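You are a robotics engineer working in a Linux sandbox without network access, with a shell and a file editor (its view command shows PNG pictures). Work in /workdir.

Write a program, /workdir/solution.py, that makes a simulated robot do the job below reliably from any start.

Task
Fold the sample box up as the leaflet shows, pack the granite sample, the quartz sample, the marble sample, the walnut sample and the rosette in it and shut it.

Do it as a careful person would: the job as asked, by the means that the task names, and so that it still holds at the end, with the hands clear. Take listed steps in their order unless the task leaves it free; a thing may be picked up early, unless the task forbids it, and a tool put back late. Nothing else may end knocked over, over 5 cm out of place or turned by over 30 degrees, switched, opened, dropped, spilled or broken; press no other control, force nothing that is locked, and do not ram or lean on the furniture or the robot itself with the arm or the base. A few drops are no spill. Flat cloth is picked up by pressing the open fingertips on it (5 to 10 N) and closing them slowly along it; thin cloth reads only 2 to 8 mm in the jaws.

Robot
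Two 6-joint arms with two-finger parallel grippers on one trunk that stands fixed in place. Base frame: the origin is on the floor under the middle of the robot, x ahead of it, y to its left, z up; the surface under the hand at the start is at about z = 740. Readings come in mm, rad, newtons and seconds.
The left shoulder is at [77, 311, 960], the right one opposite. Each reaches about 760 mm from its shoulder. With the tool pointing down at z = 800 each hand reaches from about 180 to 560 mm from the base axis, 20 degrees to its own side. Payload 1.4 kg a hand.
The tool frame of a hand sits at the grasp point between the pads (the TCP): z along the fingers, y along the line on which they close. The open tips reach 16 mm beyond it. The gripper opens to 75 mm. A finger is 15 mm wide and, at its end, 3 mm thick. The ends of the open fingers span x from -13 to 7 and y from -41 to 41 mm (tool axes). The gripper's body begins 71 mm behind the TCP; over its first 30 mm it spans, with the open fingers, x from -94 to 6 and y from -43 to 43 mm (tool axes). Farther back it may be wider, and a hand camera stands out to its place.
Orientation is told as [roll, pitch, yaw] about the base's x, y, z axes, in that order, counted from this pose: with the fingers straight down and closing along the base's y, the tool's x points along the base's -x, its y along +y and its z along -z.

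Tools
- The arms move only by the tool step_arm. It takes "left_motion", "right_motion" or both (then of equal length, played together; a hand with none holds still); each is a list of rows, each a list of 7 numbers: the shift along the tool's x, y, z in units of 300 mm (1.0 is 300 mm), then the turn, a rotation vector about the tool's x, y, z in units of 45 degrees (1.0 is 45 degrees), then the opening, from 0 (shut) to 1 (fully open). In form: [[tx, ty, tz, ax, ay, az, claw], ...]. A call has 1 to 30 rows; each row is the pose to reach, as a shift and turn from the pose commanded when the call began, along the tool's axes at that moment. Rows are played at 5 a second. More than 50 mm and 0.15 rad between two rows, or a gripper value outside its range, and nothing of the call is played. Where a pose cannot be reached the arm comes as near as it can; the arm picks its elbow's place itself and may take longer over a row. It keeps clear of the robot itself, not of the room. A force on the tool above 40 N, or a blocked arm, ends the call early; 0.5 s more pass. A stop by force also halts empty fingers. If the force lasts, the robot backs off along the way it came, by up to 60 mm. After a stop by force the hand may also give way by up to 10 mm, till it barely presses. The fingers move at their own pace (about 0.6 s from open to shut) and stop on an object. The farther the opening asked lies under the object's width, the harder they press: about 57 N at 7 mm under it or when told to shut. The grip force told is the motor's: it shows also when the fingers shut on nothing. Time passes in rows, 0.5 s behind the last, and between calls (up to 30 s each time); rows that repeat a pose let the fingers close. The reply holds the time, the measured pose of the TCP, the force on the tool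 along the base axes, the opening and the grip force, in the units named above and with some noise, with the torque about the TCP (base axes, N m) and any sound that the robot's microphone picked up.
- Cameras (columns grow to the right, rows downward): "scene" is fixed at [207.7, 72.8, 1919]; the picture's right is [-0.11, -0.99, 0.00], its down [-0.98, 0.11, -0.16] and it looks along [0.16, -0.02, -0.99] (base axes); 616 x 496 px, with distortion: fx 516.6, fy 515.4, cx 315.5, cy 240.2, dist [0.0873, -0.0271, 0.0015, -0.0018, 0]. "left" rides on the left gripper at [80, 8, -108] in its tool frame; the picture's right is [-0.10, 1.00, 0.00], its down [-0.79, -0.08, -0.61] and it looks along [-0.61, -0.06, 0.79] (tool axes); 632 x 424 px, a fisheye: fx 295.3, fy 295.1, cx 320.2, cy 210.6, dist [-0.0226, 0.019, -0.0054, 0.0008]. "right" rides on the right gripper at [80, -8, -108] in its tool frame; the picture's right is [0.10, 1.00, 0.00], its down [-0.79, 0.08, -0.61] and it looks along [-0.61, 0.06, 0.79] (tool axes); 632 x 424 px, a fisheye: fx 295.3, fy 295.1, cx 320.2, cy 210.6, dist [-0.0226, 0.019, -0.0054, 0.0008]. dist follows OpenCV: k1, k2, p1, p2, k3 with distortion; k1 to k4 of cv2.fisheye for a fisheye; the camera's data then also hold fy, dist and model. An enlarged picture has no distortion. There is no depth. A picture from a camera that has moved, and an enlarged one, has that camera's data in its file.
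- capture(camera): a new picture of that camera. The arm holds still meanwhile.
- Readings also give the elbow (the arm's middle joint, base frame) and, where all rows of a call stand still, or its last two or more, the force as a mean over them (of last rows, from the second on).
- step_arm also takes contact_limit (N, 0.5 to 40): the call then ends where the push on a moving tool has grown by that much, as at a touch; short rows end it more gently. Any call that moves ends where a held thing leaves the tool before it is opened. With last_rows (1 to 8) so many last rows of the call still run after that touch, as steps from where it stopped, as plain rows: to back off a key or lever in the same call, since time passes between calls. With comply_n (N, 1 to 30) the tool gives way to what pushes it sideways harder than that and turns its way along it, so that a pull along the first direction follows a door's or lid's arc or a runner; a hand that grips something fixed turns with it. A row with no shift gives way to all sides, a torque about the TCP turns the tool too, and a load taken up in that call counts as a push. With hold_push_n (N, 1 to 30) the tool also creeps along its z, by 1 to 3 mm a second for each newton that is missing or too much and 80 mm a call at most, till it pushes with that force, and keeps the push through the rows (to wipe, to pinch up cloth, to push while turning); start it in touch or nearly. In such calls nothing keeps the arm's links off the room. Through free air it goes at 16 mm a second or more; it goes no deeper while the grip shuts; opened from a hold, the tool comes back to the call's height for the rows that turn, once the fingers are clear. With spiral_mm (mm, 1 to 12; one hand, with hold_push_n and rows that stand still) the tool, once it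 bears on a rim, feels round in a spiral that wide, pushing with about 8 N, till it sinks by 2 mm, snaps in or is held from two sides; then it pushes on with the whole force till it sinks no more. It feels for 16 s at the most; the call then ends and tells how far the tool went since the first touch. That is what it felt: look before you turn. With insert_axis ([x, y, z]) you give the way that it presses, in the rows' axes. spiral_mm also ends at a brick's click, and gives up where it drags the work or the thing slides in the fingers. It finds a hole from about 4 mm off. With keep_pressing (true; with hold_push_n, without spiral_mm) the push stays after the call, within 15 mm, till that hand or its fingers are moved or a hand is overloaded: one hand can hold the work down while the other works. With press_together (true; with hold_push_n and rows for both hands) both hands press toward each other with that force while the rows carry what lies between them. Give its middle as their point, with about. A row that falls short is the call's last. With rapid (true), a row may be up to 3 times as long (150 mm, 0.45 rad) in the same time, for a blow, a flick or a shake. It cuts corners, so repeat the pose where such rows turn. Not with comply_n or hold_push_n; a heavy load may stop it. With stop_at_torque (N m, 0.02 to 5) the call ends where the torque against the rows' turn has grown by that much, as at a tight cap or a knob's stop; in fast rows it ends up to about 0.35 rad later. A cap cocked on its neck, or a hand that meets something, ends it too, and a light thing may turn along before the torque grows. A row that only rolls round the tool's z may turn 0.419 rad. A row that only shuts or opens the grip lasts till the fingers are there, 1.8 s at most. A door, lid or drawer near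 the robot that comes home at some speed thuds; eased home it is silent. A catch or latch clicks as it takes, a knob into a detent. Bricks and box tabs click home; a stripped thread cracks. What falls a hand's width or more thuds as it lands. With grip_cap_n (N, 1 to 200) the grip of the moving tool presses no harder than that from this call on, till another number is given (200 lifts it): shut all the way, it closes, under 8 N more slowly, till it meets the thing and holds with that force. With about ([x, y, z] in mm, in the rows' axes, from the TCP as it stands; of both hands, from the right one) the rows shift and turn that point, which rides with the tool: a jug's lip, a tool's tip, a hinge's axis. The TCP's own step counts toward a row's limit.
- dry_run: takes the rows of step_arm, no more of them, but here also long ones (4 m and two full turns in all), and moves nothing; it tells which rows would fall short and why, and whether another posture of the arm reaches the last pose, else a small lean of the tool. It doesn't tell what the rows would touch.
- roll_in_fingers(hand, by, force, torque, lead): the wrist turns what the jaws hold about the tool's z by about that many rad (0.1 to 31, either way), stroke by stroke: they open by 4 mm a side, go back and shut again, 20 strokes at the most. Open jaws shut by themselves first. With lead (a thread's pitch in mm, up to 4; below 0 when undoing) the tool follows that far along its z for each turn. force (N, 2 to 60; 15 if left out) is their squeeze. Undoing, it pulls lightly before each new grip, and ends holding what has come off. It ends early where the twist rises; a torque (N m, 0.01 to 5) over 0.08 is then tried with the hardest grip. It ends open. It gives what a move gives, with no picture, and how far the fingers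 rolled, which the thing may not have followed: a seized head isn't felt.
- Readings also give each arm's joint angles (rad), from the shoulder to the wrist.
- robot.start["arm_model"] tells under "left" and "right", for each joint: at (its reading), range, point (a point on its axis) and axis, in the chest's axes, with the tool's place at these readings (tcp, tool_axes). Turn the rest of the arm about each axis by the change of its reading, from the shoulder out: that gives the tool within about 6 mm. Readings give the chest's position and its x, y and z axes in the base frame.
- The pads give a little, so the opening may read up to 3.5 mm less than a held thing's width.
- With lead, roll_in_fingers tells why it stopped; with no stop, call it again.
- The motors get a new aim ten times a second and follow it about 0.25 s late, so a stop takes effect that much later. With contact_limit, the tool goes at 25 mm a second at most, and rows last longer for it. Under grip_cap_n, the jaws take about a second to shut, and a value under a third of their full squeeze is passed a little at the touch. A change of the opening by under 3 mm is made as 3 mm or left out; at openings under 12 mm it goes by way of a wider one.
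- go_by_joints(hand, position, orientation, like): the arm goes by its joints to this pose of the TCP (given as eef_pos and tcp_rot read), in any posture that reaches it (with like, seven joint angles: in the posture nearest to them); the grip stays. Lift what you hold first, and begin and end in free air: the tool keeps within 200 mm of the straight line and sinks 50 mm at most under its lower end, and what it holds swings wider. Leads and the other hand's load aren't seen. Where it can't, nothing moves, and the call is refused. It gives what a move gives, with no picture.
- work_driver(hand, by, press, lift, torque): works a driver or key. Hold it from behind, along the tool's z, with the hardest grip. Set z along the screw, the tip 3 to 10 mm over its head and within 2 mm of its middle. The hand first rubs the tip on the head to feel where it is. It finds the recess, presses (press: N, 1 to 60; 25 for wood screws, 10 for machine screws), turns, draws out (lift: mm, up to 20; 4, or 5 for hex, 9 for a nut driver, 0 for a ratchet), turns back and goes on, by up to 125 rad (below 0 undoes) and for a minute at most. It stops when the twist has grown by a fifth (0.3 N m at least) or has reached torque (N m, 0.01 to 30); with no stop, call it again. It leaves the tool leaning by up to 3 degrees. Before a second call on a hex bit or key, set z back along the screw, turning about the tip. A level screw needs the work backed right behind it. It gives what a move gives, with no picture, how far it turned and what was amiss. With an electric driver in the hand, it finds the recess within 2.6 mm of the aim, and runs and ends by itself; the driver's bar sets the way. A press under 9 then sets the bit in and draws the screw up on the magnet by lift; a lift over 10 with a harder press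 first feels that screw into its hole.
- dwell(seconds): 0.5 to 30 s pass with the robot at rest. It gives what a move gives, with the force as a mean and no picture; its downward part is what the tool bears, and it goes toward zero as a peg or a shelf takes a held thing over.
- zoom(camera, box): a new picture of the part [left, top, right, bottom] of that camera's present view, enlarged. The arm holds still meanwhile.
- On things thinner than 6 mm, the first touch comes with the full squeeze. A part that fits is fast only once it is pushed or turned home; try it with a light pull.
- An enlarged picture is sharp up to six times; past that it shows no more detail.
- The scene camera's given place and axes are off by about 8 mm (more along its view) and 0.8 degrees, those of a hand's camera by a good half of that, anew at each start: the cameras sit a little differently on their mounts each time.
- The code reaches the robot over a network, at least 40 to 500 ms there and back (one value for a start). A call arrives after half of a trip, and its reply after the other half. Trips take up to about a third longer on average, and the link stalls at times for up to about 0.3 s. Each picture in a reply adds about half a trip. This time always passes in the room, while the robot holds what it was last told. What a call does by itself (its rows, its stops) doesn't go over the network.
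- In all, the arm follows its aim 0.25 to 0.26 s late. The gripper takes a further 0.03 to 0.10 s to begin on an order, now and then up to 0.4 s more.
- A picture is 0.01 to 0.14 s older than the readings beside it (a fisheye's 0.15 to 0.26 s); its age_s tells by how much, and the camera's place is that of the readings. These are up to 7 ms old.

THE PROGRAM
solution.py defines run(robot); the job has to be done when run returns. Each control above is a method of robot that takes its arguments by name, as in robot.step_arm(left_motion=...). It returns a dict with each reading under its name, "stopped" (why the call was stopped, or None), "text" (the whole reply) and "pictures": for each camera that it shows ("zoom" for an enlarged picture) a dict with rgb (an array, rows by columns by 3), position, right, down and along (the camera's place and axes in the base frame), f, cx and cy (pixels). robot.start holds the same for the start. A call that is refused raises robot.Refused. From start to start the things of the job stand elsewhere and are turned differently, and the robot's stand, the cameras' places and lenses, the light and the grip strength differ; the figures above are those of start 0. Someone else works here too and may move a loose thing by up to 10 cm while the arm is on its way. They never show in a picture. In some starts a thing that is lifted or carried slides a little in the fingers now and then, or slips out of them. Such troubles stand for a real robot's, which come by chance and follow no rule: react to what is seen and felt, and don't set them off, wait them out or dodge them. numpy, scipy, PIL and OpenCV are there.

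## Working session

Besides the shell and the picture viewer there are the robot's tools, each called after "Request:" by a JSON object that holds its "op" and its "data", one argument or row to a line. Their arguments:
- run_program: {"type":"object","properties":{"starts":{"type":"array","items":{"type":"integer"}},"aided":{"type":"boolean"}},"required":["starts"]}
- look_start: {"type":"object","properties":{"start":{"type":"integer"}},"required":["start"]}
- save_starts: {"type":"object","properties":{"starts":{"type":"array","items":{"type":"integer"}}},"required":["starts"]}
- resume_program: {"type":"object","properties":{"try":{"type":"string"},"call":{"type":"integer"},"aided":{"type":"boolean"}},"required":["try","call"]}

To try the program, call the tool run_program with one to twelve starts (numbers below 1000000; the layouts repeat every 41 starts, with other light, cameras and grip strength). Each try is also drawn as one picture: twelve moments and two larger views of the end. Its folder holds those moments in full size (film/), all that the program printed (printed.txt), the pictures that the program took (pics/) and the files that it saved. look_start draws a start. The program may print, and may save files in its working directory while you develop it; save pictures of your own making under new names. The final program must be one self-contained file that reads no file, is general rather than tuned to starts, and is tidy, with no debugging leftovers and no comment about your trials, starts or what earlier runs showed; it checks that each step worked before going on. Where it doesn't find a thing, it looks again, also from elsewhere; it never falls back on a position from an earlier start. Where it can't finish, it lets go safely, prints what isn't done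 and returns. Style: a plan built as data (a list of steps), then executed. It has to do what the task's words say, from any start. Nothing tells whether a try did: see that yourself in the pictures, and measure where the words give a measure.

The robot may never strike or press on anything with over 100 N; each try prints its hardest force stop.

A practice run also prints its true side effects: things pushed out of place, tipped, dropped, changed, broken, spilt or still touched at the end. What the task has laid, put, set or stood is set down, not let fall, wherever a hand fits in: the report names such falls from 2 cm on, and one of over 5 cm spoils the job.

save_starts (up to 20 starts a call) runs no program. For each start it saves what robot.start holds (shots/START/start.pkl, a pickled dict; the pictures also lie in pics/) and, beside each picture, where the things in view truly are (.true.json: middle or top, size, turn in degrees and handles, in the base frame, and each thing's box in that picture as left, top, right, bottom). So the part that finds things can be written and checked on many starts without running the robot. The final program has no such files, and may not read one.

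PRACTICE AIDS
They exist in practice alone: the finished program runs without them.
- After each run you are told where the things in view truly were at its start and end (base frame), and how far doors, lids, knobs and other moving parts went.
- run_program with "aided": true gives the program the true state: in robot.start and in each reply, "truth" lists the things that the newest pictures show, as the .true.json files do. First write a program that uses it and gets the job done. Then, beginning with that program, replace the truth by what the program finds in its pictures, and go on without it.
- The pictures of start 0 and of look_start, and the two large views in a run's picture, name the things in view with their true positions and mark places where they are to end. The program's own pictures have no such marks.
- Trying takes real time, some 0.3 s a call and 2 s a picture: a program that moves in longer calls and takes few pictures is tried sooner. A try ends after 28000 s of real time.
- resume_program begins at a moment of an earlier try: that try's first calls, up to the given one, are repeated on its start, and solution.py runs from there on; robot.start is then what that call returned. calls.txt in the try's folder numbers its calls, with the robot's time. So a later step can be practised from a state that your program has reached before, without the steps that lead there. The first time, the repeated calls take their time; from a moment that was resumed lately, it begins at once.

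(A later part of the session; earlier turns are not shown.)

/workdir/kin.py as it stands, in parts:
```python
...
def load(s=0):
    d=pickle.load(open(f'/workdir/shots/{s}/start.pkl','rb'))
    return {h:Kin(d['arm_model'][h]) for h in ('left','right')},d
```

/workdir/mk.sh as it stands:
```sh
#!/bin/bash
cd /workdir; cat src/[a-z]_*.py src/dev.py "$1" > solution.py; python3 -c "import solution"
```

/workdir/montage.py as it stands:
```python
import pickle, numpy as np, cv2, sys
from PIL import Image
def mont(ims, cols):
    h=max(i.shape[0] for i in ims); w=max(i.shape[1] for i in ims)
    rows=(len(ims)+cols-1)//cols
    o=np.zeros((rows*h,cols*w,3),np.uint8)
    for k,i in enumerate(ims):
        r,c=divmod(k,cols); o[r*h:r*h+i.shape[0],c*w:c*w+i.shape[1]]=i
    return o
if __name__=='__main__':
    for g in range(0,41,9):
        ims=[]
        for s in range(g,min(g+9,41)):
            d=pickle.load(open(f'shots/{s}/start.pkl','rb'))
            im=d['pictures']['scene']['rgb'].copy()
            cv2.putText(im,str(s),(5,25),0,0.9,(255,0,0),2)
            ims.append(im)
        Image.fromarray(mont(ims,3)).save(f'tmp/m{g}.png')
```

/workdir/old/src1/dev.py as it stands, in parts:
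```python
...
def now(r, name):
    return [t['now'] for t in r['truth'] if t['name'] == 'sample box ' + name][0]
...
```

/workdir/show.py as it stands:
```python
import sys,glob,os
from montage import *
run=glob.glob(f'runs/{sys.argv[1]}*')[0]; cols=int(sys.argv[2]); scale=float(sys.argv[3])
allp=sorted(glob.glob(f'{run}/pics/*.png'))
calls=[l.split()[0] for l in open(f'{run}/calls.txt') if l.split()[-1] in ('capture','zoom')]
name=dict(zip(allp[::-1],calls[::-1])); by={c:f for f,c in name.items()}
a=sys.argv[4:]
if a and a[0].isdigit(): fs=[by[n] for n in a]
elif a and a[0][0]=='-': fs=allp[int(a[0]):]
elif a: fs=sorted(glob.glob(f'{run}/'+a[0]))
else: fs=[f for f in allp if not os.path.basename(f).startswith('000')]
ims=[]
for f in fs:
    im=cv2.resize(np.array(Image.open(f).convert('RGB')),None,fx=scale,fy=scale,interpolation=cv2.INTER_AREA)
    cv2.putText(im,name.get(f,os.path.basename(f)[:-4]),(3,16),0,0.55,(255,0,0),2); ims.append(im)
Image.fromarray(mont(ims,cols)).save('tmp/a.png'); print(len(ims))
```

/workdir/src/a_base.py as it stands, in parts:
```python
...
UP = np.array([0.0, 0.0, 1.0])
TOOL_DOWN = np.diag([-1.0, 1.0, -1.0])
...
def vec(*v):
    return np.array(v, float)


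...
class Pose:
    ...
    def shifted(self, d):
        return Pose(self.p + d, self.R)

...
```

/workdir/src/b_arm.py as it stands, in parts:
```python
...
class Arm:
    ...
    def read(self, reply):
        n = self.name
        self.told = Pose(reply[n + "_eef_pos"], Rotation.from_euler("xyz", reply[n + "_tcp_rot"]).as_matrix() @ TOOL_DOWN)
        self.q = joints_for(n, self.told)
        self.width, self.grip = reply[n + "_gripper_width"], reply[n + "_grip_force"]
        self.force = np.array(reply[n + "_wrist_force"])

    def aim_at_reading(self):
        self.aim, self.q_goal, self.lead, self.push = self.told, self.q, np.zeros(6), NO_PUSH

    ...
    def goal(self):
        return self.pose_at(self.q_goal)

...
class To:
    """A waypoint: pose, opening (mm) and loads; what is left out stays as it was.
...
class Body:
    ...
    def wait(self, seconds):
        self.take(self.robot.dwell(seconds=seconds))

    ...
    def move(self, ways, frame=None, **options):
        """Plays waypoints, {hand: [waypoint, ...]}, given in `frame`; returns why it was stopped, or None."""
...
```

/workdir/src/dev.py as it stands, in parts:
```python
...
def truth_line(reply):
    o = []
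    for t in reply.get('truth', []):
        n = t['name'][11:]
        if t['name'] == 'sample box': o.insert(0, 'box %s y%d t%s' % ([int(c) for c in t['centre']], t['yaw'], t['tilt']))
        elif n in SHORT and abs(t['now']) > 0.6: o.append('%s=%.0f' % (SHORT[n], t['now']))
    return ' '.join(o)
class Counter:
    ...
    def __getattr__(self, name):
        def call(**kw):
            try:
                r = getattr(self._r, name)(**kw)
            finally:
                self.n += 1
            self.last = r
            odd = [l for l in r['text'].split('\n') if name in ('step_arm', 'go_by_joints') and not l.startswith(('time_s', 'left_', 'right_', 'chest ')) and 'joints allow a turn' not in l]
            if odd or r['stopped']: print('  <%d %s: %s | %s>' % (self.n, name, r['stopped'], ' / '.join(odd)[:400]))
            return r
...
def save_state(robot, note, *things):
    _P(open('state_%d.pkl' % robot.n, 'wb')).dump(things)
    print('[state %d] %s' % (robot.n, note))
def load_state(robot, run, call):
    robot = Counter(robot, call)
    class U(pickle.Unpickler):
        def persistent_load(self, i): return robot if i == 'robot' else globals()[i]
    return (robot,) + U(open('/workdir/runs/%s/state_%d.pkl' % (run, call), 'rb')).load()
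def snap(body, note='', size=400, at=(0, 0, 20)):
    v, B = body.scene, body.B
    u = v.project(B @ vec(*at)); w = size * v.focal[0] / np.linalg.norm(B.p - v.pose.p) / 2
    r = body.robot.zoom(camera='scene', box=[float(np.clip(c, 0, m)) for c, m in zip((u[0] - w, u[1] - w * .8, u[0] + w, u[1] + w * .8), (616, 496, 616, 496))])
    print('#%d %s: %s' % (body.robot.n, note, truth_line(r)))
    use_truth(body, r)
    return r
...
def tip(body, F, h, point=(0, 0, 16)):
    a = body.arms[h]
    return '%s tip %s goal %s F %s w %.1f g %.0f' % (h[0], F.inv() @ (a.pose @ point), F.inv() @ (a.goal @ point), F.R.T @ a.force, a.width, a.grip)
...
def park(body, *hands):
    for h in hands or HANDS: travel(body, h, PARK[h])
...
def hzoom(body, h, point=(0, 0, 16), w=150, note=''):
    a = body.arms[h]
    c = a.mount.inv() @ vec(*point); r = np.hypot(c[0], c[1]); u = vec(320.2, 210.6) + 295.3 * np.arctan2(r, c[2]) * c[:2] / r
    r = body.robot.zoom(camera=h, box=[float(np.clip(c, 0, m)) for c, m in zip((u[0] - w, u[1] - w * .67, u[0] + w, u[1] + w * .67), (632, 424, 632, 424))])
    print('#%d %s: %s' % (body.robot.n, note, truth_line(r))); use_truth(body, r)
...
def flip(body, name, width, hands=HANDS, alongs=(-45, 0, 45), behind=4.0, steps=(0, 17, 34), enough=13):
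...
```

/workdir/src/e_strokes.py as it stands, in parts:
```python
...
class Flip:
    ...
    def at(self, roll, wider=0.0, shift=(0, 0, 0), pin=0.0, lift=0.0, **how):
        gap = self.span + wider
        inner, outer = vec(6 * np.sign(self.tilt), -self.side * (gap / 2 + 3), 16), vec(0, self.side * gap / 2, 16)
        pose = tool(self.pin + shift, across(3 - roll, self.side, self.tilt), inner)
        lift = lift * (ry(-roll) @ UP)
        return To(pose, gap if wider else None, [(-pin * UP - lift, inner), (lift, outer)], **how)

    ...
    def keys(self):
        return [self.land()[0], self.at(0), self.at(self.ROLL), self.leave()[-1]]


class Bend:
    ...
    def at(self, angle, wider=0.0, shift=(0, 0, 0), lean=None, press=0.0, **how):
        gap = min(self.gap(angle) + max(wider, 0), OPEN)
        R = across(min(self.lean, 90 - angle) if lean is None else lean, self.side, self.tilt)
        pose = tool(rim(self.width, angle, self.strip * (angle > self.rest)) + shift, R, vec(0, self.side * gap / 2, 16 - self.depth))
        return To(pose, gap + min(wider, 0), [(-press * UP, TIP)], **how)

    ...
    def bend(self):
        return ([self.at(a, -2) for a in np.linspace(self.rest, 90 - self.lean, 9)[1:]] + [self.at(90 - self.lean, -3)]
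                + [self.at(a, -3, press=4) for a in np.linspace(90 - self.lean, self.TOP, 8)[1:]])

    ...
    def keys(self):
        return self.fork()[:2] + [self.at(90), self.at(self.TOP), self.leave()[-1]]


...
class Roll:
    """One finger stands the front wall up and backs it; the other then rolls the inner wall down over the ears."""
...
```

Request:
{"op": "resume_program", "data": {
  "try": "045_start39",
  "call": 203,
  "aided": true
}}

```text
start 39: the program ran to its end; ended at 454 s after 15 calls; force stops 0; side effects: sample box roll is still touched; picture: runs/046_start39/film.png
truly, at the start (base frame, mm): sample box middle [420.0, -113.0, 741.0], turned -165.0 degrees; granite sample middle [377.0, 186.0, 750.0], turned 70.0 degrees; sample box inside top [420.0, -114.0, 743.0], turned -165.0 degrees; quartz sample middle [477.0, 130.0, 750.0], turned -102.0 degrees; marble sample middle [259.0, 308.0, 750.0], turned 135.0 degrees; walnut sample middle [607.0, 226.0, 749.0], turned -94.0 degrees; rosette middle [506.0, 245.0, 750.0], turned -142.0 degrees; sample box right front ear middle [275.0, -39.0, 741.0], turned to -0.0 degrees (shut 90.0, open 0.0); sample box inner wall middle [378.0, 47.0, 741.0], turned to -0.0 degrees (shut 90.0, open 0.0); sample box right side middle [301.0, -143.0, 741.0], turned to 0.0 degrees (shut 90.0, open 0.0); sample box front wall middle [393.0, -9.0, 741.0], turned to -0.0 degrees (shut 90.0, open 0.0); sample box wall top middle [386.0, 19.0, 741.0], turned to -0.0 degrees (shut 90.0, open 0.0); sample box left front ear middle [511.0, 22.0, 741.0], turned to -0.0 degrees (shut 90.0, open 0.0); sample box right back ear middle [328.0, -246.0, 741.0], turned to 0.0 degrees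 (shut 90.0, open 0.0); sample box back wall middle [447.0, -216.0, 741.0], turned to -0.0 degrees (shut 90.0, open 0.0); sample box left side middle [538.0, -82.0, 741.0], turned to 0.0 degrees (shut 90.0, open 0.0)
truly, at the end (base frame, mm): sample box middle [380.0, -68.0, 742.0], turned -160.0 degrees; granite sample middle [377.0, 186.0, 750.0], turned 70.0 degrees; sample box inside top [380.0, -70.0, 743.0], turned -160.0 degrees; quartz sample middle [477.0, 130.0, 750.0], turned -102.0 degrees; marble sample middle [259.0, 308.0, 750.0], turned 135.0 degrees; walnut sample middle [607.0, 226.0, 749.0], turned -94.0 degrees; rosette middle [506.0, 245.0, 750.0], turned -142.0 degrees; sample box inner wall middle [354.0, 2.0, 768.0], turned to 98.2 degrees (shut 90.0, open 0.0); sample box front wall middle [352.0, 9.0, 767.0], turned to 89.8 degrees (shut 90.0, open 0.0); sample box wall top middle [353.0, 5.0, 793.0], turned to 80.9 degrees (shut 90.0, open 0.0); sample box right front ear middle [289.0, -17.0, 768.0], turned to 89.6 degrees (shut 90.0, open 0.0); sample box right side middle [288.0, -101.0, 767.0], turned to 88.8 degrees (shut 90.0, open 0.0); sample box left side middle [471.0, -36.0, 767.0], turned to 88.8 degrees (shut 90.0, open 0.0); sample box back wall middle [416.0, -169.0, 742.0], turned to -0.0 degrees (shut 90.0, open 0.0); sample box right back ear middle [324.0, -202.0, 767.0], turned to 0.0 degrees (shut 90.0, open 0.0); sample box left back ear middle [507.0, -136.0, 767.0], turned to 0.1 degrees (shut 90.0, open 0.0)
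truly, parts that move: sample box right front ear turns from 90 (shut) to 0 (open) degrees: -0 at the start, -0 to 90 on the way, 89.6 at the end; sample box inner wall turns from 90 (shut) to 0 (open) degrees: -0 at the start, -0 to 124.8 on the way, 98.2 at the end; sample box right side turns from 90 (shut) to 0 (open) degrees: 0 at the start, 0 to 91.9 on the way, 88.8 at the end; sample box front wall turns from 90 (shut) to 0 (open) degrees: -0 at the start, -0 to 90.6 on the way, 89.8 at the end; sample box wall top turns from 90 (shut) to 0 (open) degrees: -0 at the start, -0 to 80.9 on the way, 80.9 at the end; sample box left front ear turns from 90 (shut) to 0 (open) degrees: -0 at the start, -0 to -0 on the way, -0 at the end; sample box right back ear turns from 90 (shut) to 0 (open) degrees: 0 at the start, 0 to 0 on the way, 0 at the end; sample box back wall turns from 90 (shut) to 0 (open) degrees: -0 at the start, -0.2 to -0 on the way, -0 at the end
l tip [  1.  -82.2  12.4] goal [  0.1 -71.8  16. ] F [ 0.1  4.2 -0.8] w 34.6 g 3 | r tip [ 43.3 -82.2  54.4] goal [ 36.8 -83.5  54. ] F [ 1.  -1.9  9.3] w 0.0 g 42
#206 pushing: box [379, -69, 741] y-160 t0 FW=91 IW=120 WT=59 RFE=90 RS=88 LS=88
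l tip [  0.8 -82.2  12.2] goal [  0.1 -71.7  16. ] F [ 0.4  6.  -2.1] w 34.8 g 3 | r tip [ 45.1 -81.2  52. ] goal [ 36.8 -83.5  53. ] F [ 1.5 -3.5 21.3] w 0.0 g 41
#208 20: box [379, -68, 741] y-160 t0 FW=90 IW=119 WT=60 RFE=90 RS=88 LS=88
1.75 times; it has an f, cx and cy of its own
l tip [  0.8 -82.2  12. ] goal [  0.1 -71.7  16. ] F [ 1.3  5.3 -2.2] w 34.8 g 3 | r tip [ 49.1 -79.6  46. ] goal [ 36.8 -83.5  53. ] F [ 1.  -5.6 25.3] w 0.0 g 42
#210 28: box [379, -68, 741] y-160 t0 FW=90 IW=114 WT=66 RFE=90 RS=88 LS=88
1.75 times; it has an f, cx and cy of its own
  <211 step_arm: None | right hand out of reach, approached as far as the arm can: row 2 (row 2: the arm would meet the robot's body; short by 6.0 mm and 0.017 rad)>
l tip [  0.7 -82.2  11.9] goal [  0.1 -71.7  16. ] F [ 0.4  5.  -3. ] w 34.8 g 4 | r tip [ 49.5 -79.5  44.9] goal [ 49.5 -79.5  44.9] F [-0.2 -5.1 27.7] w 0.0 g 41
#212 34: box [379, -68, 741] y-160 t0 FW=90 IW=112 WT=68 RFE=90 RS=88 LS=88
1.75 times; it has an f, cx and cy of its own
l tip [  0.5 -81.9  11.6] goal [  0.1 -71.7  16. ] F [ 0.2  4.  -0.4] w 34.7 g 3 | r tip [ 49.7 -78.9  43.6] goal [ 49.5 -79.5  44.9] F [ 0.7 -4.2 27.6] w 0.0 g 41
#214 held: box [380, -68, 741] y-160 t0 FW=90 IW=100 WT=80 RFE=90 RS=89 LS=89
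[state 214] 
l tip [  0.6 -82.2  11.6] goal [  0.1 -71.7  16. ] F [-0.2  6.4  0.4] w 34.7 g 2 | r tip [ 47.4 -82.6  49.1] goal [ 36.8 -83.5  81. ] F [ 0.9  0.2 19.4] w 0.0 g 42
#216 unpressed: box [380, -68, 742] y-160 t0 FW=90 IW=100 WT=80 RFE=90 RS=89 LS=89
l tip [ -3.6 -43.7   9.4] goal [  0.1 -32.   16. ] F [ 0.2 -3.2 -0.7] w 60.1 g 0 | r tip [ 46.6 -82.2  49.3] goal [ 36.8 -83.5  81. ] F [ 0.8  0.5 22. ] w 0.0 g 42
#218 open: box [380, -68, 742] y-160 t0 IW=98 FW=90 WT=81 RFE=90 RS=89 LS=89
```

```bash
cd /workdir && tail -16 runs/046_start39/calls.txt; python3 - <<'EOF'
import re
s=open('src/dev.py').read()
s=s.replace("if name in ('step_arm', 'go_by_joints') and","if name in ('step_arm', 'go_by_joints', 'dwell') and")
open('src/dev.py','w').write(s)
EOF
cat > exp/e23.py <<'EOF'
def run(robot):
    robot, body = load_state(robot, '046_start39', 210) if False else load_state(robot, '046_start39', 214)
    h, s, t = 'left', 1, 0
    B = body.B; arm = body.arms[h]; r = body.arms['right']
    P = lambda: print(tip(body, B, h, (0, -s * body.arms[h].width / 2, 16)), '|', tip(body, B, 'right'))
    f = Roll(s, t, 50, lean=65)
    for k in range(3):
        body.wait(4); P(); hzoom(body, h, w=120, note='wait')
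    body.move({'right': [To(r.goal.shifted(130 * UP))]})
    P(); hzoom(body, h, w=120, note='unpressed')
    body.move({h: [f.at(-72 - 20, 16, 0, 60, rows=4), To(rows=2)]}, B)
    P(); hzoom(body, h, w=120, note='open')
    body.wait(20)
    P(); hzoom(body, h, w=120, note='open')
    snap(body)
    save_state(robot, '', body)
EOF
./mk.sh exp/e23.py
```

```text
203 431.4 s zoom
204 433.1 s step_arm
205 434.9 s step_arm
206 435.1 s zoom
207 436.9 s step_arm
208 437.1 s zoom
209 438.9 s step_arm
210 439.1 s zoom
211 440.1 s step_arm
212 440.3 s zoom
213 450.9 s dwell
214 451.0 s zoom
215 452.1 s step_arm
216 452.2 s zoom
217 454.1 s step_arm
218 454.2 s zoom
```

Request:
{"op": "resume_program", "data": {
  "try": "046_start39",
  "call": 214,
  "aided": true
}}

```text
start 39: the program ran to its end; ended at 490 s after 13 calls; force stops 0; side effects: sample box front is still touched; picture: runs/047_start39/film.png
truly, at the start (base frame, mm): sample box middle [420.0, -113.0, 741.0], turned -165.0 degrees; granite sample middle [377.0, 186.0, 750.0], turned 70.0 degrees; sample box inside top [420.0, -114.0, 743.0], turned -165.0 degrees; quartz sample middle [477.0, 130.0, 750.0], turned -102.0 degrees; marble sample middle [259.0, 308.0, 750.0], turned 135.0 degrees; walnut sample middle [607.0, 226.0, 749.0], turned -94.0 degrees; rosette middle [506.0, 245.0, 750.0], turned -142.0 degrees; sample box right front ear middle [275.0, -39.0, 741.0], turned to -0.0 degrees (shut 90.0, open 0.0); sample box inner wall middle [378.0, 47.0, 741.0], turned to -0.0 degrees (shut 90.0, open 0.0); sample box right side middle [301.0, -143.0, 741.0], turned to 0.0 degrees (shut 90.0, open 0.0); sample box front wall middle [393.0, -9.0, 741.0], turned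 to -0.0 degrees (shut 90.0, open 0.0); sample box wall top middle [386.0, 19.0, 741.0], turned to -0.0 degrees (shut 90.0, open 0.0); sample box left front ear middle [511.0, 22.0, 741.0], turned to -0.0 degrees (shut 90.0, open 0.0); sample box right back ear middle [328.0, -246.0, 741.0], turned to 0.0 degrees (shut 90.0, open 0.0); sample box back wall middle [447.0, -216.0, 741.0], turned to -0.0 degrees (shut 90.0, open 0.0); sample box left side middle [538.0, -82.0, 741.0], turned to 0.0 degrees (shut 90.0, open 0.0)
truly, at the end (base frame, mm): sample box middle [371.0, -59.0, 742.0], turned -155.0 degrees; granite sample middle [377.0, 186.0, 750.0], turned 70.0 degrees; sample box inside top [372.0, -61.0, 743.0], turned -155.0 degrees; quartz sample middle [477.0, 130.0, 750.0], turned -102.0 degrees; marble sample middle [259.0, 308.0, 750.0], turned 135.0 degrees; walnut sample middle [607.0, 226.0, 749.0], turned -94.0 degrees; rosette middle [506.0, 245.0, 750.0], turned -142.0 degrees; sample box inner wall middle [339.0, 8.0, 769.0], turned to 102.3 degrees (shut 90.0, open 0.0); sample box front wall middle [336.0, 15.0, 767.0], turned to 89.6 degrees (shut 90.0, open 0.0); sample box wall top middle [338.0, 12.0, 793.0], turned to 76.7 degrees (shut 90.0, open 0.0); sample box right front ear middle [276.0, -17.0, 768.0], turned to 89.6 degrees (shut 90.0, open 0.0); sample box right side middle [283.0, -100.0, 767.0], turned to 88.8 degrees (shut 90.0, open 0.0); sample box left side middle [459.0, -18.0, 767.0], turned to 88.8 degrees (shut 90.0, open 0.0); sample box right back ear middle [328.0, -197.0, 767.0], turned to 0.0 degrees (shut 90.0, open 0.0); sample box back wall middle [416.0, -157.0, 741.0], turned to -0.0 degrees (shut 90.0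, open 0.0); sample box left back ear middle [504.0, -115.0, 767.0], turned to 0.1 degrees (shut 90.0, open 0.0)
truly, parts that move: sample box right front ear turns from 90 (shut) to 0 (open) degrees: -0 at the start, -0 to 90 on the way, 89.6 at the end; sample box inner wall turns from 90 (shut) to 0 (open) degrees: -0 at the start, -0 to 122.2 on the way, 102.3 at the end; sample box right side turns from 90 (shut) to 0 (open) degrees: 0 at the start, 0 to 91.7 on the way, 88.8 at the end; sample box front wall turns from 90 (shut) to 0 (open) degrees: -0 at the start, -0 to 90.6 on the way, 89.6 at the end; sample box wall top turns from 90 (shut) to 0 (open) degrees: -0 at the start, -0 to 80 on the way, 76.7 at the end; sample box left front ear turns from 90 (shut) to 0 (open) degrees: -0 at the start, -0 to -0 on the way, -0 at the end; sample box right back ear turns from 90 (shut) to 0 (open) degrees: 0 at the start, 0 to 0 on the way, 0 at the end; sample box back wall turns from 90 (shut) to 0 (open) degrees: -0 at the start, -0.2 to -0 on the way, -0 at the end
l tip [ -0.  -76.6  11.5] goal [  0.4 -66.2  16. ] F [1.3 5.4 0.4] w 34.7 g 3 | r tip [ 49.3 -77.6  43.6] goal [ 49.  -78.2  44.9] F [-0.2 -5.2 28.4] w 0.0 g 42
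#216 wait: box [380, -68, 741] y-160 t0 FW=90 IW=100 WT=80 RFE=90 RS=89 LS=89
l tip [ -0.  -76.6  11.5] goal [  0.4 -66.2  16. ] F [ 0.4  4.3 -0.8] w 34.7 g 3 | r tip [ 49.3 -77.6  43.6] goal [ 49.  -78.2  44.9] F [-0.7 -4.9 28.5] w 0.0 g 42
#218 wait: box [380, -68, 741] y-160 t0 FW=90 IW=100 WT=80 RFE=90 RS=89 LS=89
l tip [ -0.  -76.6  11.5] goal [  0.4 -66.2  16. ] F [ 0.1  5.4 -0.2] w 34.7 g 3 | r tip [ 49.3 -77.7  43.7] goal [ 49.  -78.2  44.9] F [ 0.1 -4.7 28.3] w 0.0 g 41
#220 wait: box [380, -68, 741] y-160 t0 FW=90 IW=100 WT=80 RFE=90 RS=89 LS=89
l tip [   6.4 -111.    10. ] goal [  0.4 -66.4  16. ] F [0.2 0.2 1.5] w 34.2 g 0 | r tip [ 85.2 -64.7  45.7] goal [ 49.  -78.2 174.9] F [ 0.7  0.7 -3.5] w 0.0 g 41
#222 unpressed: box [362, -33, 742] y-153 t0 FW=90 IW=102 WT=77 RS=89 RFE=90 LS=89
l tip [ -1.5 -37.8  14.1] goal [  0. -32.  16.] F [ 0.3 -1.7  0. ] w 60.2 g 0 | r tip [ 85.  -64.3  45.3] goal [ 49.  -78.2 174.9] F [ 1.   1.6 -1.1] w 0.0 g 41
#224 open: box [371, -59, 742] y-155 t0 IW=102 FW=90 WT=77 RFE=90 RS=89 LS=89
l tip [ -1.4 -37.3  14.1] goal [  0. -32.  16.] F [-0.2 -2.3 -1.1] w 60.2 g 0 | r tip [ 83.5 -65.2  46.4] goal [ 49.  -78.2 174.9] F [-0.5  0.7 -1.2] w 0.0 g 41
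#226 open: box [371, -59, 742] y-155 t0 IW=102 FW=90 WT=77 RFE=90 RS=89 LS=89
#227 : box [371, -59, 742] y-155 t0 IW=102 FW=90 WT=77 RFE=90 RS=89 LS=89
[state 227]
```

```bash
cd /workdir && cat > exp/e24.py <<'EOF'
def run(robot):
    for k in range(6):
        r = robot.dwell(seconds=2)
        print([l for l in r['text'].split('\n') if not l.startswith(('left_', 'right_', 'chest '))], list(r.keys())[-5:], r['right_wrist_force'])
        r = robot.zoom(camera='left', box=[200, 130, 440, 300]); print(truth_line(r), r['text'][-300:] if k == 0 else '')
    for k in range(3):
        R = Rotation.from_euler("xyz", r["right_tcp_rot"]).as_matrix() @ TOOL_DOWN
        d = R.T @ vec(0, 0, -15) / 300
        r = robot.step_arm(right_motion=[[*d, 0, 0, 0, 0]] * 8)
        print([l for l in r['text'].split('\n') if not l.startswith(('left_', 'right_', 'chest '))], r['right_wrist_force'])
        r = robot.zoom(camera='left', box=[200, 130, 440, 300]); print(truth_line(r))
EOF
./mk.sh exp/e24.py
```

```text
(no output)
```

Request:
{"op": "resume_program", "data": {
  "try": "046_start39",
  "call": 212,
  "aided": true
}}

```text
start 39: the program crashed; ended at 457 s after 12 calls; force stops 0; side effects: sample box roll is still touched; sample box inner is still touched; picture: runs/048_start39/film.png
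truly, at the start (base frame, mm): sample box middle [420.0, -113.0, 741.0], turned -165.0 degrees; granite sample middle [377.0, 186.0, 750.0], turned 70.0 degrees; sample box inside top [420.0, -114.0, 743.0], turned -165.0 degrees; quartz sample middle [477.0, 130.0, 750.0], turned -102.0 degrees; marble sample middle [259.0, 308.0, 750.0], turned 135.0 degrees; walnut sample middle [607.0, 226.0, 749.0], turned -94.0 degrees; rosette middle [506.0, 245.0, 750.0], turned -142.0 degrees; sample box right front ear middle [275.0, -39.0, 741.0], turned to -0.0 degrees (shut 90.0, open 0.0); sample box inner wall middle [378.0, 47.0, 741.0], turned to -0.0 degrees (shut 90.0, open 0.0); sample box right side middle [301.0, -143.0, 741.0], turned to 0.0 degrees (shut 90.0, open 0.0); sample box front wall middle [393.0, -9.0, 741.0], turned to -0.0 degrees (shut 90.0, open 0.0); sample box wall top middle [386.0, 19.0, 741.0], turned to -0.0 degrees (shut 90.0, open 0.0); sample box left front ear middle [511.0, 22.0, 741.0], turned to -0.0 degrees (shut 90.0, open 0.0); sample box right back ear middle [328.0, -246.0, 741.0], turned to 0.0 degrees (shut 90.0, open 0.0); sample box back wall middle [447.0, -216.0, 741.0], turned to -0.0 degrees (shut 90.0, open 0.0); sample box left side middle [538.0, -82.0, 741.0], turned to 0.0 degrees (shut 90.0, open 0.0)
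truly, at the end (base frame, mm): sample box middle [380.0, -68.0, 741.0], turned -160.0 degrees; granite sample middle [377.0, 186.0, 750.0], turned 70.0 degrees; sample box inside top [380.0, -70.0, 743.0], turned -160.0 degrees; quartz sample middle [477.0, 130.0, 750.0], turned -102.0 degrees; marble sample middle [259.0, 308.0, 750.0], turned 135.0 degrees; walnut sample middle [607.0, 226.0, 749.0], turned -94.0 degrees; rosette middle [506.0, 245.0, 750.0], turned -142.0 degrees; sample box front wall middle [352.0, 8.0, 767.0], turned to 90.5 degrees (shut 90.0, open 0.0); sample box inner wall middle [354.0, 2.0, 768.0], turned to 100.4 degrees (shut 90.0, open 0.0); sample box wall top middle [353.0, 5.0, 793.0], turned to 80.0 degrees (shut 90.0, open 0.0); sample box right front ear middle [289.0, -18.0, 768.0], turned to 90.0 degrees (shut 90.0, open 0.0); sample box right side middle [288.0, -101.0, 767.0], turned to 88.8 degrees (shut 90.0, open 0.0); sample box left side middle [471.0, -36.0, 767.0], turned to 88.8 degrees (shut 90.0, open 0.0); sample box right back ear middle [324.0, -202.0, 767.0], turned to 0.0 degrees (shut 90.0, open 0.0); sample box back wall middle [416.0, -169.0, 742.0], turned to -0.0 degrees (shut 90.0, open 0.0); sample box left back ear middle [507.0, -136.0, 767.0], turned to 0.1 degrees (shut 90.0, open 0.0)
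truly, parts that move: sample box right front ear turns from 90 (shut) to 0 (open) degrees: -0 at the start, -0 to 90 on the way, 90 at the end; sample box inner wall turns from 90 (shut) to 0 (open) degrees: -0 at the start, -0 to 122.2 on the way, 100.4 at the end; sample box right side turns from 90 (shut) to 0 (open) degrees: 0 at the start, 0 to 91.7 on the way, 88.8 at the end; sample box front wall turns from 90 (shut) to 0 (open) degrees: -0 at the start, -0 to 90.6 on the way, 90.5 at the end; sample box wall top turns from 90 (shut) to 0 (open) degrees: -0 at the start, -0 to 80 on the way, 80 at the end; sample box left front ear turns from 90 (shut) to 0 (open) degrees: -0 at the start, -0 to -0 on the way, -0 at the end; sample box right back ear turns from 90 (shut) to 0 (open) degrees: 0 at the start, 0 to 0 on the way, 0 at the end; sample box back wall turns from 90 (shut) to 0 (open) degrees: -0 at the start, -0.2 to -0 on the way, -0 at the end
['time_s: 442.9', 'heard: click, click'] ['chest position', 'chest axes', 'heard', 'truth', 'pictures'] [-1.9, 5.1, 28.2]
box [379, -68, 741] y-160 t0 FW=90 IW=101 WT=79 RFE=90 RS=89 LS=89 2.39 times; it has an f, cx and cy of its own
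['time_s: 445.7'] ['right_elbow', 'chest position', 'chest axes', 'truth', 'pictures'] [-2.0, 5.5, 28.7]
box [379, -68, 741] y-160 t0 FW=90 IW=101 WT=80 RFE=90 RS=89 LS=89 
['time_s: 448.5'] ['right_elbow', 'chest position', 'chest axes', 'truth', 'pictures'] [-0.9, 5.7, 27.5]
box [379, -68, 741] y-160 t0 FW=90 IW=100 WT=80 RFE=90 RS=89 LS=89 
['time_s: 451.3'] ['right_elbow', 'chest position', 'chest axes', 'truth', 'pictures'] [-1.5, 5.2, 28.5]
box [380, -68, 741] y-160 t0 FW=90 IW=100 WT=80 RFE=90 RS=89 LS=89 
['time_s: 454.1'] ['right_elbow', 'chest position', 'chest axes', 'truth', 'pictures'] [-1.4, 4.8, 28.6]
box [380, -68, 741] y-160 t0 FW=90 IW=100 WT=80 RFE=90 RS=89 LS=89 
['time_s: 456.8'] ['right_elbow', 'chest position', 'chest axes', 'truth', 'pictures'] [-0.8, 4.4, 28.1]
box [380, -68, 741] y-160 t0 FW=90 IW=100 WT=80 RFE=90 RS=89 LS=89 
Traceback (most recent call last):
  File "solution.py", line 983, in run
    R = Rotation.from_euler("xyz", r["right_tcp_rot"]).as_matrix() @ TOOL_DOWN
                                   ~^^^^^^^^^^^^^^^^^
KeyError: 'right_tcp_rot'
```

```bash
cd /workdir
cat > exp/e25.py <<'EOF'
def run(robot):
    robot, body = load_state(robot, '047_start39', 227)
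    for a in body.arms.values(): a.aim_at_reading()
    body.move({h: [To(a.goal.shifted(90 * UP), loads=[])] for h, a in body.arms.items()})
    park(body); snap(body, size=600, at=(0, 80, 0))
    for name, w, al in (('right lid wing', 42.9, (-20, 0, 20)), ('left lid wing', 42.9, (-20, 0, 20)), ('lid flap', 44.3, (-30, 0, 30))):
        body.now.setdefault(name, 0)
        if flip(body, name, w, alongs=al):
            bend(body, name, w, alongs=al, holds=(4,))
        save_state(robot, name, body)
    park(body); snap(body, size=600, at=(0, 80, 0))
    save_state(robot, 'winged', body)
EOF
./mk.sh exp/e25.py
```

```text
(no output)
```

Request:
{"op": "resume_program", "data": {
  "try": "047_start39",
  "call": 227,
  "aided": true
}}

```text
start 39: the program ran to its end; ended at 634 s after 62 calls; force stops 0; side effects: none; picture: runs/049_start39/film.png
truly, at the start (base frame, mm): sample box middle [420.0, -113.0, 741.0], turned -165.0 degrees; granite sample middle [377.0, 186.0, 750.0], turned 70.0 degrees; sample box inside top [420.0, -114.0, 743.0], turned -165.0 degrees; quartz sample middle [477.0, 130.0, 750.0], turned -102.0 degrees; marble sample middle [259.0, 308.0, 750.0], turned 135.0 degrees; walnut sample middle [607.0, 226.0, 749.0], turned -94.0 degrees; rosette middle [506.0, 245.0, 750.0], turned -142.0 degrees; sample box right front ear middle [275.0, -39.0, 741.0], turned to -0.0 degrees (shut 90.0, open 0.0); sample box inner wall middle [378.0, 47.0, 741.0], turned to -0.0 degrees (shut 90.0, open 0.0); sample box right side middle [301.0, -143.0, 741.0], turned to 0.0 degrees (shut 90.0, open 0.0); sample box front wall middle [393.0, -9.0, 741.0], turned to -0.0 degrees (shut 90.0, open 0.0); sample box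 wall top middle [386.0, 19.0, 741.0], turned to -0.0 degrees (shut 90.0, open 0.0); sample box left front ear middle [511.0, 22.0, 741.0], turned to -0.0 degrees (shut 90.0, open 0.0); sample box right back ear middle [328.0, -246.0, 741.0], turned to 0.0 degrees (shut 90.0, open 0.0); sample box back wall middle [447.0, -216.0, 741.0], turned to -0.0 degrees (shut 90.0, open 0.0); sample box left side middle [538.0, -82.0, 741.0], turned to 0.0 degrees (shut 90.0, open 0.0)
truly, at the end (base frame, mm): sample box middle [387.0, -42.0, 742.0], turned -169.0 degrees; granite sample middle [377.0, 186.0, 750.0], turned 70.0 degrees; sample box inside top [387.0, -44.0, 743.0], turned -169.0 degrees; quartz sample middle [477.0, 130.0, 750.0], turned -102.0 degrees; marble sample middle [259.0, 308.0, 750.0], turned 135.0 degrees; walnut sample middle [607.0, 226.0, 749.0], turned -94.0 degrees; rosette middle [506.0, 245.0, 750.0], turned -142.0 degrees; sample box right lid wing middle [328.0, -269.0, 759.0], turned to 66.1 degrees (shut 90.0, open 0.0); sample box lid flap middle [441.0, -330.0, 761.0], turned to 70.6 degrees (shut 90.0, open 0.0); sample box lid middle [425.0, -248.0, 741.0], turned to 0.0 degrees (shut 90.0, open 0.0); sample box right back ear middle [311.0, -165.0, 767.0], turned to 0.0 degrees (shut 90.0, open 0.0); sample box back wall middle [407.0, -148.0, 741.0], turned to -0.0 degrees (shut 90.0, open 0.0); sample box left lid wing middle [535.0, -231.0, 745.0], turned to 10.3 degrees (shut 90.0, open 0.0)
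truly, parts that move: sample box right front ear turns from 90 (shut) to 0 (open) degrees: -0 at the start, -0 to 90 on the way, 89.6 at the end; sample box inner wall turns from 90 (shut) to 0 (open) degrees: -0 at the start, -0 to 102.3 on the way, 102.3 at the end; sample box right side turns from 90 (shut) to 0 (open) degrees: 0 at the start, 0 to 88.8 on the way, 88.7 at the end; sample box front wall turns from 90 (shut) to 0 (open) degrees: -0 at the start, -0 to 90.5 on the way, 89.6 at the end; sample box wall top turns from 90 (shut) to 0 (open) degrees: -0 at the start, -0 to 80 on the way, 76.7 at the end; sample box left front ear turns from 90 (shut) to 0 (open) degrees: -0 at the start, -0 to -0 on the way, -0 at the end; sample box right back ear turns from 90 (shut) to 0 (open) degrees: 0 at the start, 0 to 0 on the way, 0 at the end; sample box back wall turns from 90 (shut) to 0 (open) degrees: -0 at the start, -0.2 to 0.1 on the way, -0 at the end
e right (0, -1, -15, 8) room -31
  <260 step_arm: None | stops so far: 1>
  <261 step_arm: None | stops so far: 1>
  <262 step_arm: None | stops so far: 1>
over r tip [-46.1   7.9   3.9] goal [-20.1  -1.9  31.2] F [1.8 0.7 0. ] w 0.0 g 40
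#263 over: box [386, -42, 742] y-169 t0 LW=10 FLAP=1 RW=66 LS=89 RS=89
  <264 dwell: None | stops so far: 1>
  <265 step_arm: None | stops so far: 1>
#266 right bent: box [386, -42, 742] y-169 t0 LW=10 FLAP=1 LS=89 RW=66 RS=89
[state 266] left lid wing
chose right (0, -1, 0) room 79
  <267 step_arm: None | stops so far: 1>
#268 right hover: box [386, -42, 742] y-169 t0 FLAP=1 RW=66 LW=10 RS=89
  <269 step_arm: None | stops so far: 1>
  <270 step_arm: None | stops so far: 1>
set r tip [23.6 -9.3 -3.1] goal [23.1 -0.   0.5] F [-0.1 -0.9 21.7] w 41.8 g 15 off 2.5
  <271 step_arm: None | stops so far: 1>
    17 r tip [21.2 -8.6  3.5] goal [22.2 -0.   8.9] F [ 1.   2.9 22.8] w 41.2 g 16 give [ 0.   6.   2.7 -6.4 -2.9  1.6]
  <272 step_arm: None | stops so far: 1>
    34 r tip [18.3 -8.8  9.3] goal [19.4 -0.  15.6] F [ 1.5  1.2 22.6] w 39.5 g 14 give [ 0.   5.9  2.6 -6.4 -8.9  3.3]
  <273 step_arm: None | stops so far: 1>
#274 right flipped: box [386, -44, 742] y-169 t0 FLAP=12 RW=66 LW=10 RS=89 LS=89
chose right (0, -1, 0) room 79
  <275 step_arm: None | stops so far: 1>
  <276 step_arm: None | stops so far: 1>
set r tip [ 21.9 -10.   -2.8] goal [22.7 -0.   0.5] F [ 0.2  1.6 21.2] w 42.6 g 13 off 1.0
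  <277 step_arm: None | stops so far: 1>
    17 r tip [20.3 -9.6  4. ] goal [21. -0.  9.] F [ 0.5  1.2 20.6] w 40.0 g 15 give [ 0.   6.   2.7 -6.4 -3.   1.7]
  <278 step_arm: None | stops so far: 1>
    34 r tip [17.  -9.5  9.3] goal [18.2 -0.  15.8] F [ 2.9 -0.2 23.3] w 38.9 g 15 give [ 0.   5.9  2.5 -6.6 -8.8  3.3]
  <279 step_arm: None | stops so far: 1>
#280 right flipped: box [386, -46, 742] y-169 t0 FLAP=20 RW=66 LW=10 RS=89 LS=89
chose right (0, -1, 0, 15) room 52
  <281 step_arm: None | stops so far: 1>
  <282 step_arm: None | stops so far: 1>
over r tip [-21.3  -7.7  24. ] goal [-16.6  -0.   26.2] F [ 0.9 -9.   7.2] w 2.0 g 55
#283 over: box [383, -41, 742] y-169 t0 FLAP=122 RW=66 LW=10 RS=89 LS=89
  <284 dwell: None | stops so far: 1>
  <285 step_arm: None | stops so far: 1>
#286 right bent: box [387, -42, 742] y-169 t0 FLAP=71 RW=66 LW=10 RS=89
[state 286] lid flap
  <287 step_arm: None | stops so far: 1>
  <288 step_arm: None | stops so far: 1>
#289 : box [387, -42, 742] y-169 t0 RW=66 FLAP=71 LW=10
[state 289] winged
```

```bash
cd /workdir && sed -i "s/and 'joints allow a turn' not in l/and 'joints allow a turn' not in l and 'stops so far' not in l/" src/dev.py && grep -v 'stops so far: 1>' runs/049_start39/printed.txt | cut -c1-220 | head -48; python3 show.py 049 4 0.45
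```

```text
#231 : box [371, -59, 742] y-155 t0 RS=89
chose right (0, -1, 0) room 25
#233 right hover: box [371, -59, 742] y-155 t0 RS=89 RFE=90 LS=89
set r tip [22.8  1.  -2. ] goal [22.4 -0.   0.5] F [-0.7  1.2 17.3] w 43.0 g 14 off -0.1
    17 r tip [22.   0.9  4.5] goal [20.2 -0.   9. ] F [ 2.5  0.3 17.8] w 39.8 g 14 give [ 0.   5.3  2.4 -6.6  3.6  1.5]
    34 r tip [17.7  1.3  9.7] goal [17.3 -0.  15.9] F [ 2.5  0.4 20.6] w 39.6 g 15 give [  0.    5.4   1.7 -15.1   1.    3.1]
#239 right flipped: box [371, -60, 742] y-155 t0 RW=13 RS=89 LS=89 RFE=90
chose right (0, -1, 0) room 26
set r tip [22.8  1.3 -2.1] goal [22.1 -0.   0.5] F [ 0.8 -0.8 17.4] w 42.0 g 15 off 0.2
    17 r tip [20.9  1.3  4.4] goal [20.  -0.   8.9] F [ 1.   1.7 19.5] w 40.0 g 16 give [ 0.   5.3  2.4 -6.7  3.6  1.5]
    34 r tip [17.2  2.   9.7] goal [17.2 -0.  15.6] F [ 4.1 -0.3 19.8] w 38.8 g 15 give [  0.    5.4   1.7 -15.3   1.    3.2]
#245 right flipped: box [370, -60, 742] y-155 t0 RW=21 RS=89 LS=89 RFE=90
chose right (0, 1, -15, 15) room 30
over r tip [-30.3   6.3  32.9] goal [-17.    3.4  26.7] F [ 0.9 -0.4  6.3] w 2.8 g 14
#248 over: box [385, -56, 742] y-155 t0 RW=115 FLAP=1 LW=1 RS=89 LS=89 RFE=90
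#251 right bent: box [380, -60, 742] y-156 t0 RW=66 FLAP=1 RS=89 LW=1 LS=89 RFE=90
[state 251] right lid wing
chose right (20, -1, 0) room 21
#253 right hover: box [380, -60, 742] y-156 t0 LW=1 FLAP=1 LS=89 RW=66 RS=89
set r tip [20.6 -2.1 -4.3] goal [22.4  0.   0.5] F [ 2.9 -0.4 18.3] w 44.3 g 16 off -1.4
    17 r tip [16.7 -2.1  0.9] goal [19.5  0.   9.2] F [ 4.3 -0.7 17.5] w 40.0 g 15 give [ 0.   7.9  4.3  4.7 -6.   1.5]
  <257 step_arm: stopped in row 4 (right hand): the arm was blocked (hand on something outside); the commanded pose is now the measured one | stops so far: 1 / stopped in row 4 (right hand): the arm was blocked (hand on 
    34 r tip [19.5 -6.4 12.9] goal [19.5 -6.4 12.9] F [-0.7 -0.3  1.5] w 33.7 g 0 give [0. 0. 0. 0. 0. 0.]
#259 right flipped: box [377, -60, 742] y-157 t0 LW=13 FLAP=1 RW=66 LS=89 RS=89
chose right (0, -1, -15, 8) room -31
over r tip [-46.1   7.9   3.9] goal [-20.1  -1.9  31.2] F [1.8 0.7 0. ] w 0.0 g 40
#263 over: box [386, -42, 742] y-169 t0 LW=10 FLAP=1 RW=66 LS=89 RS=89
#266 right bent: box [386, -42, 742] y-169 t0 LW=10 FLAP=1 LS=89 RW=66 RS=89
[state 266] left lid wing
chose right (0, -1, 0) room 79
#268 right hover: box [386, -42, 742] y-169 t0 FLAP=1 RW=66 LW=10 RS=89
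set r tip [23.6 -9.3 -3.1] goal [23.1 -0.   0.5] F [-0.1 -0.9 21.7] w 41.8 g 15 off 2.5
    17 r tip [21.2 -8.6  3.5] goal [22.2 -0.   8.9] F [ 1.   2.9 22.8] w 41.2 g 16 give [ 0.   6.   2.7 -6.4 -2.9  1.6]
    34 r tip [18.3 -8.8  9.3] goal [19.4 -0.  15.6] F [ 1.5  1.2 22.6] w 39.5 g 14 give [ 0.   5.9  2.6 -6.4 -8.9  3.3]
#274 right flipped: box [386, -44, 742] y-169 t0 FLAP=12 RW=66 LW=10 RS=89 LS=89
chose right (0, -1, 0) room 79
set r tip [ 21.9 -10.   -2.8] goal [22.7 -0.   0.5] F [ 0.2  1.6 21.2] w 42.6 g 13 off 1.0
    17 r tip [20.3 -9.6  4. ] goal [21. -0.  9.] F [ 0.5  1.2 20.6] w 40.0 g 15 give [ 0.   6.   2.7 -6.4 -3.   1.7]
    34 r tip [17.  -9.5  9.3] goal [18.2 -0.  15.8] F [ 2.9 -0.2 23.3] w 38.9 g 15 give [ 0.   5.9  2.5 -6.6 -8.8  3.3]
#280 right flipped: box [386, -46, 742] y-169 t0 FLAP=20 RW=66 LW=10 RS=89 LS=89
chose right (0, -1, 0, 15) room 52
over r tip [-21.3  -7.7  24. ] goal [-16.6  -0.   26.2] F [ 0.9 -9.   7.2] w 2.0 g 55
#283 over: box [383, -41, 742] y-169 t0 FLAP=122 RW=66 LW=10 RS=89 LS=89
#286 right bent: box [387, -42, 742] y-169 t0 FLAP=71 RW=66 LW=10 RS=89
[state 286] lid flap
#289 : box [387, -42, 742] y-169 t0 RW=66 FLAP=71 LW=10
[state 289] winged
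17
```

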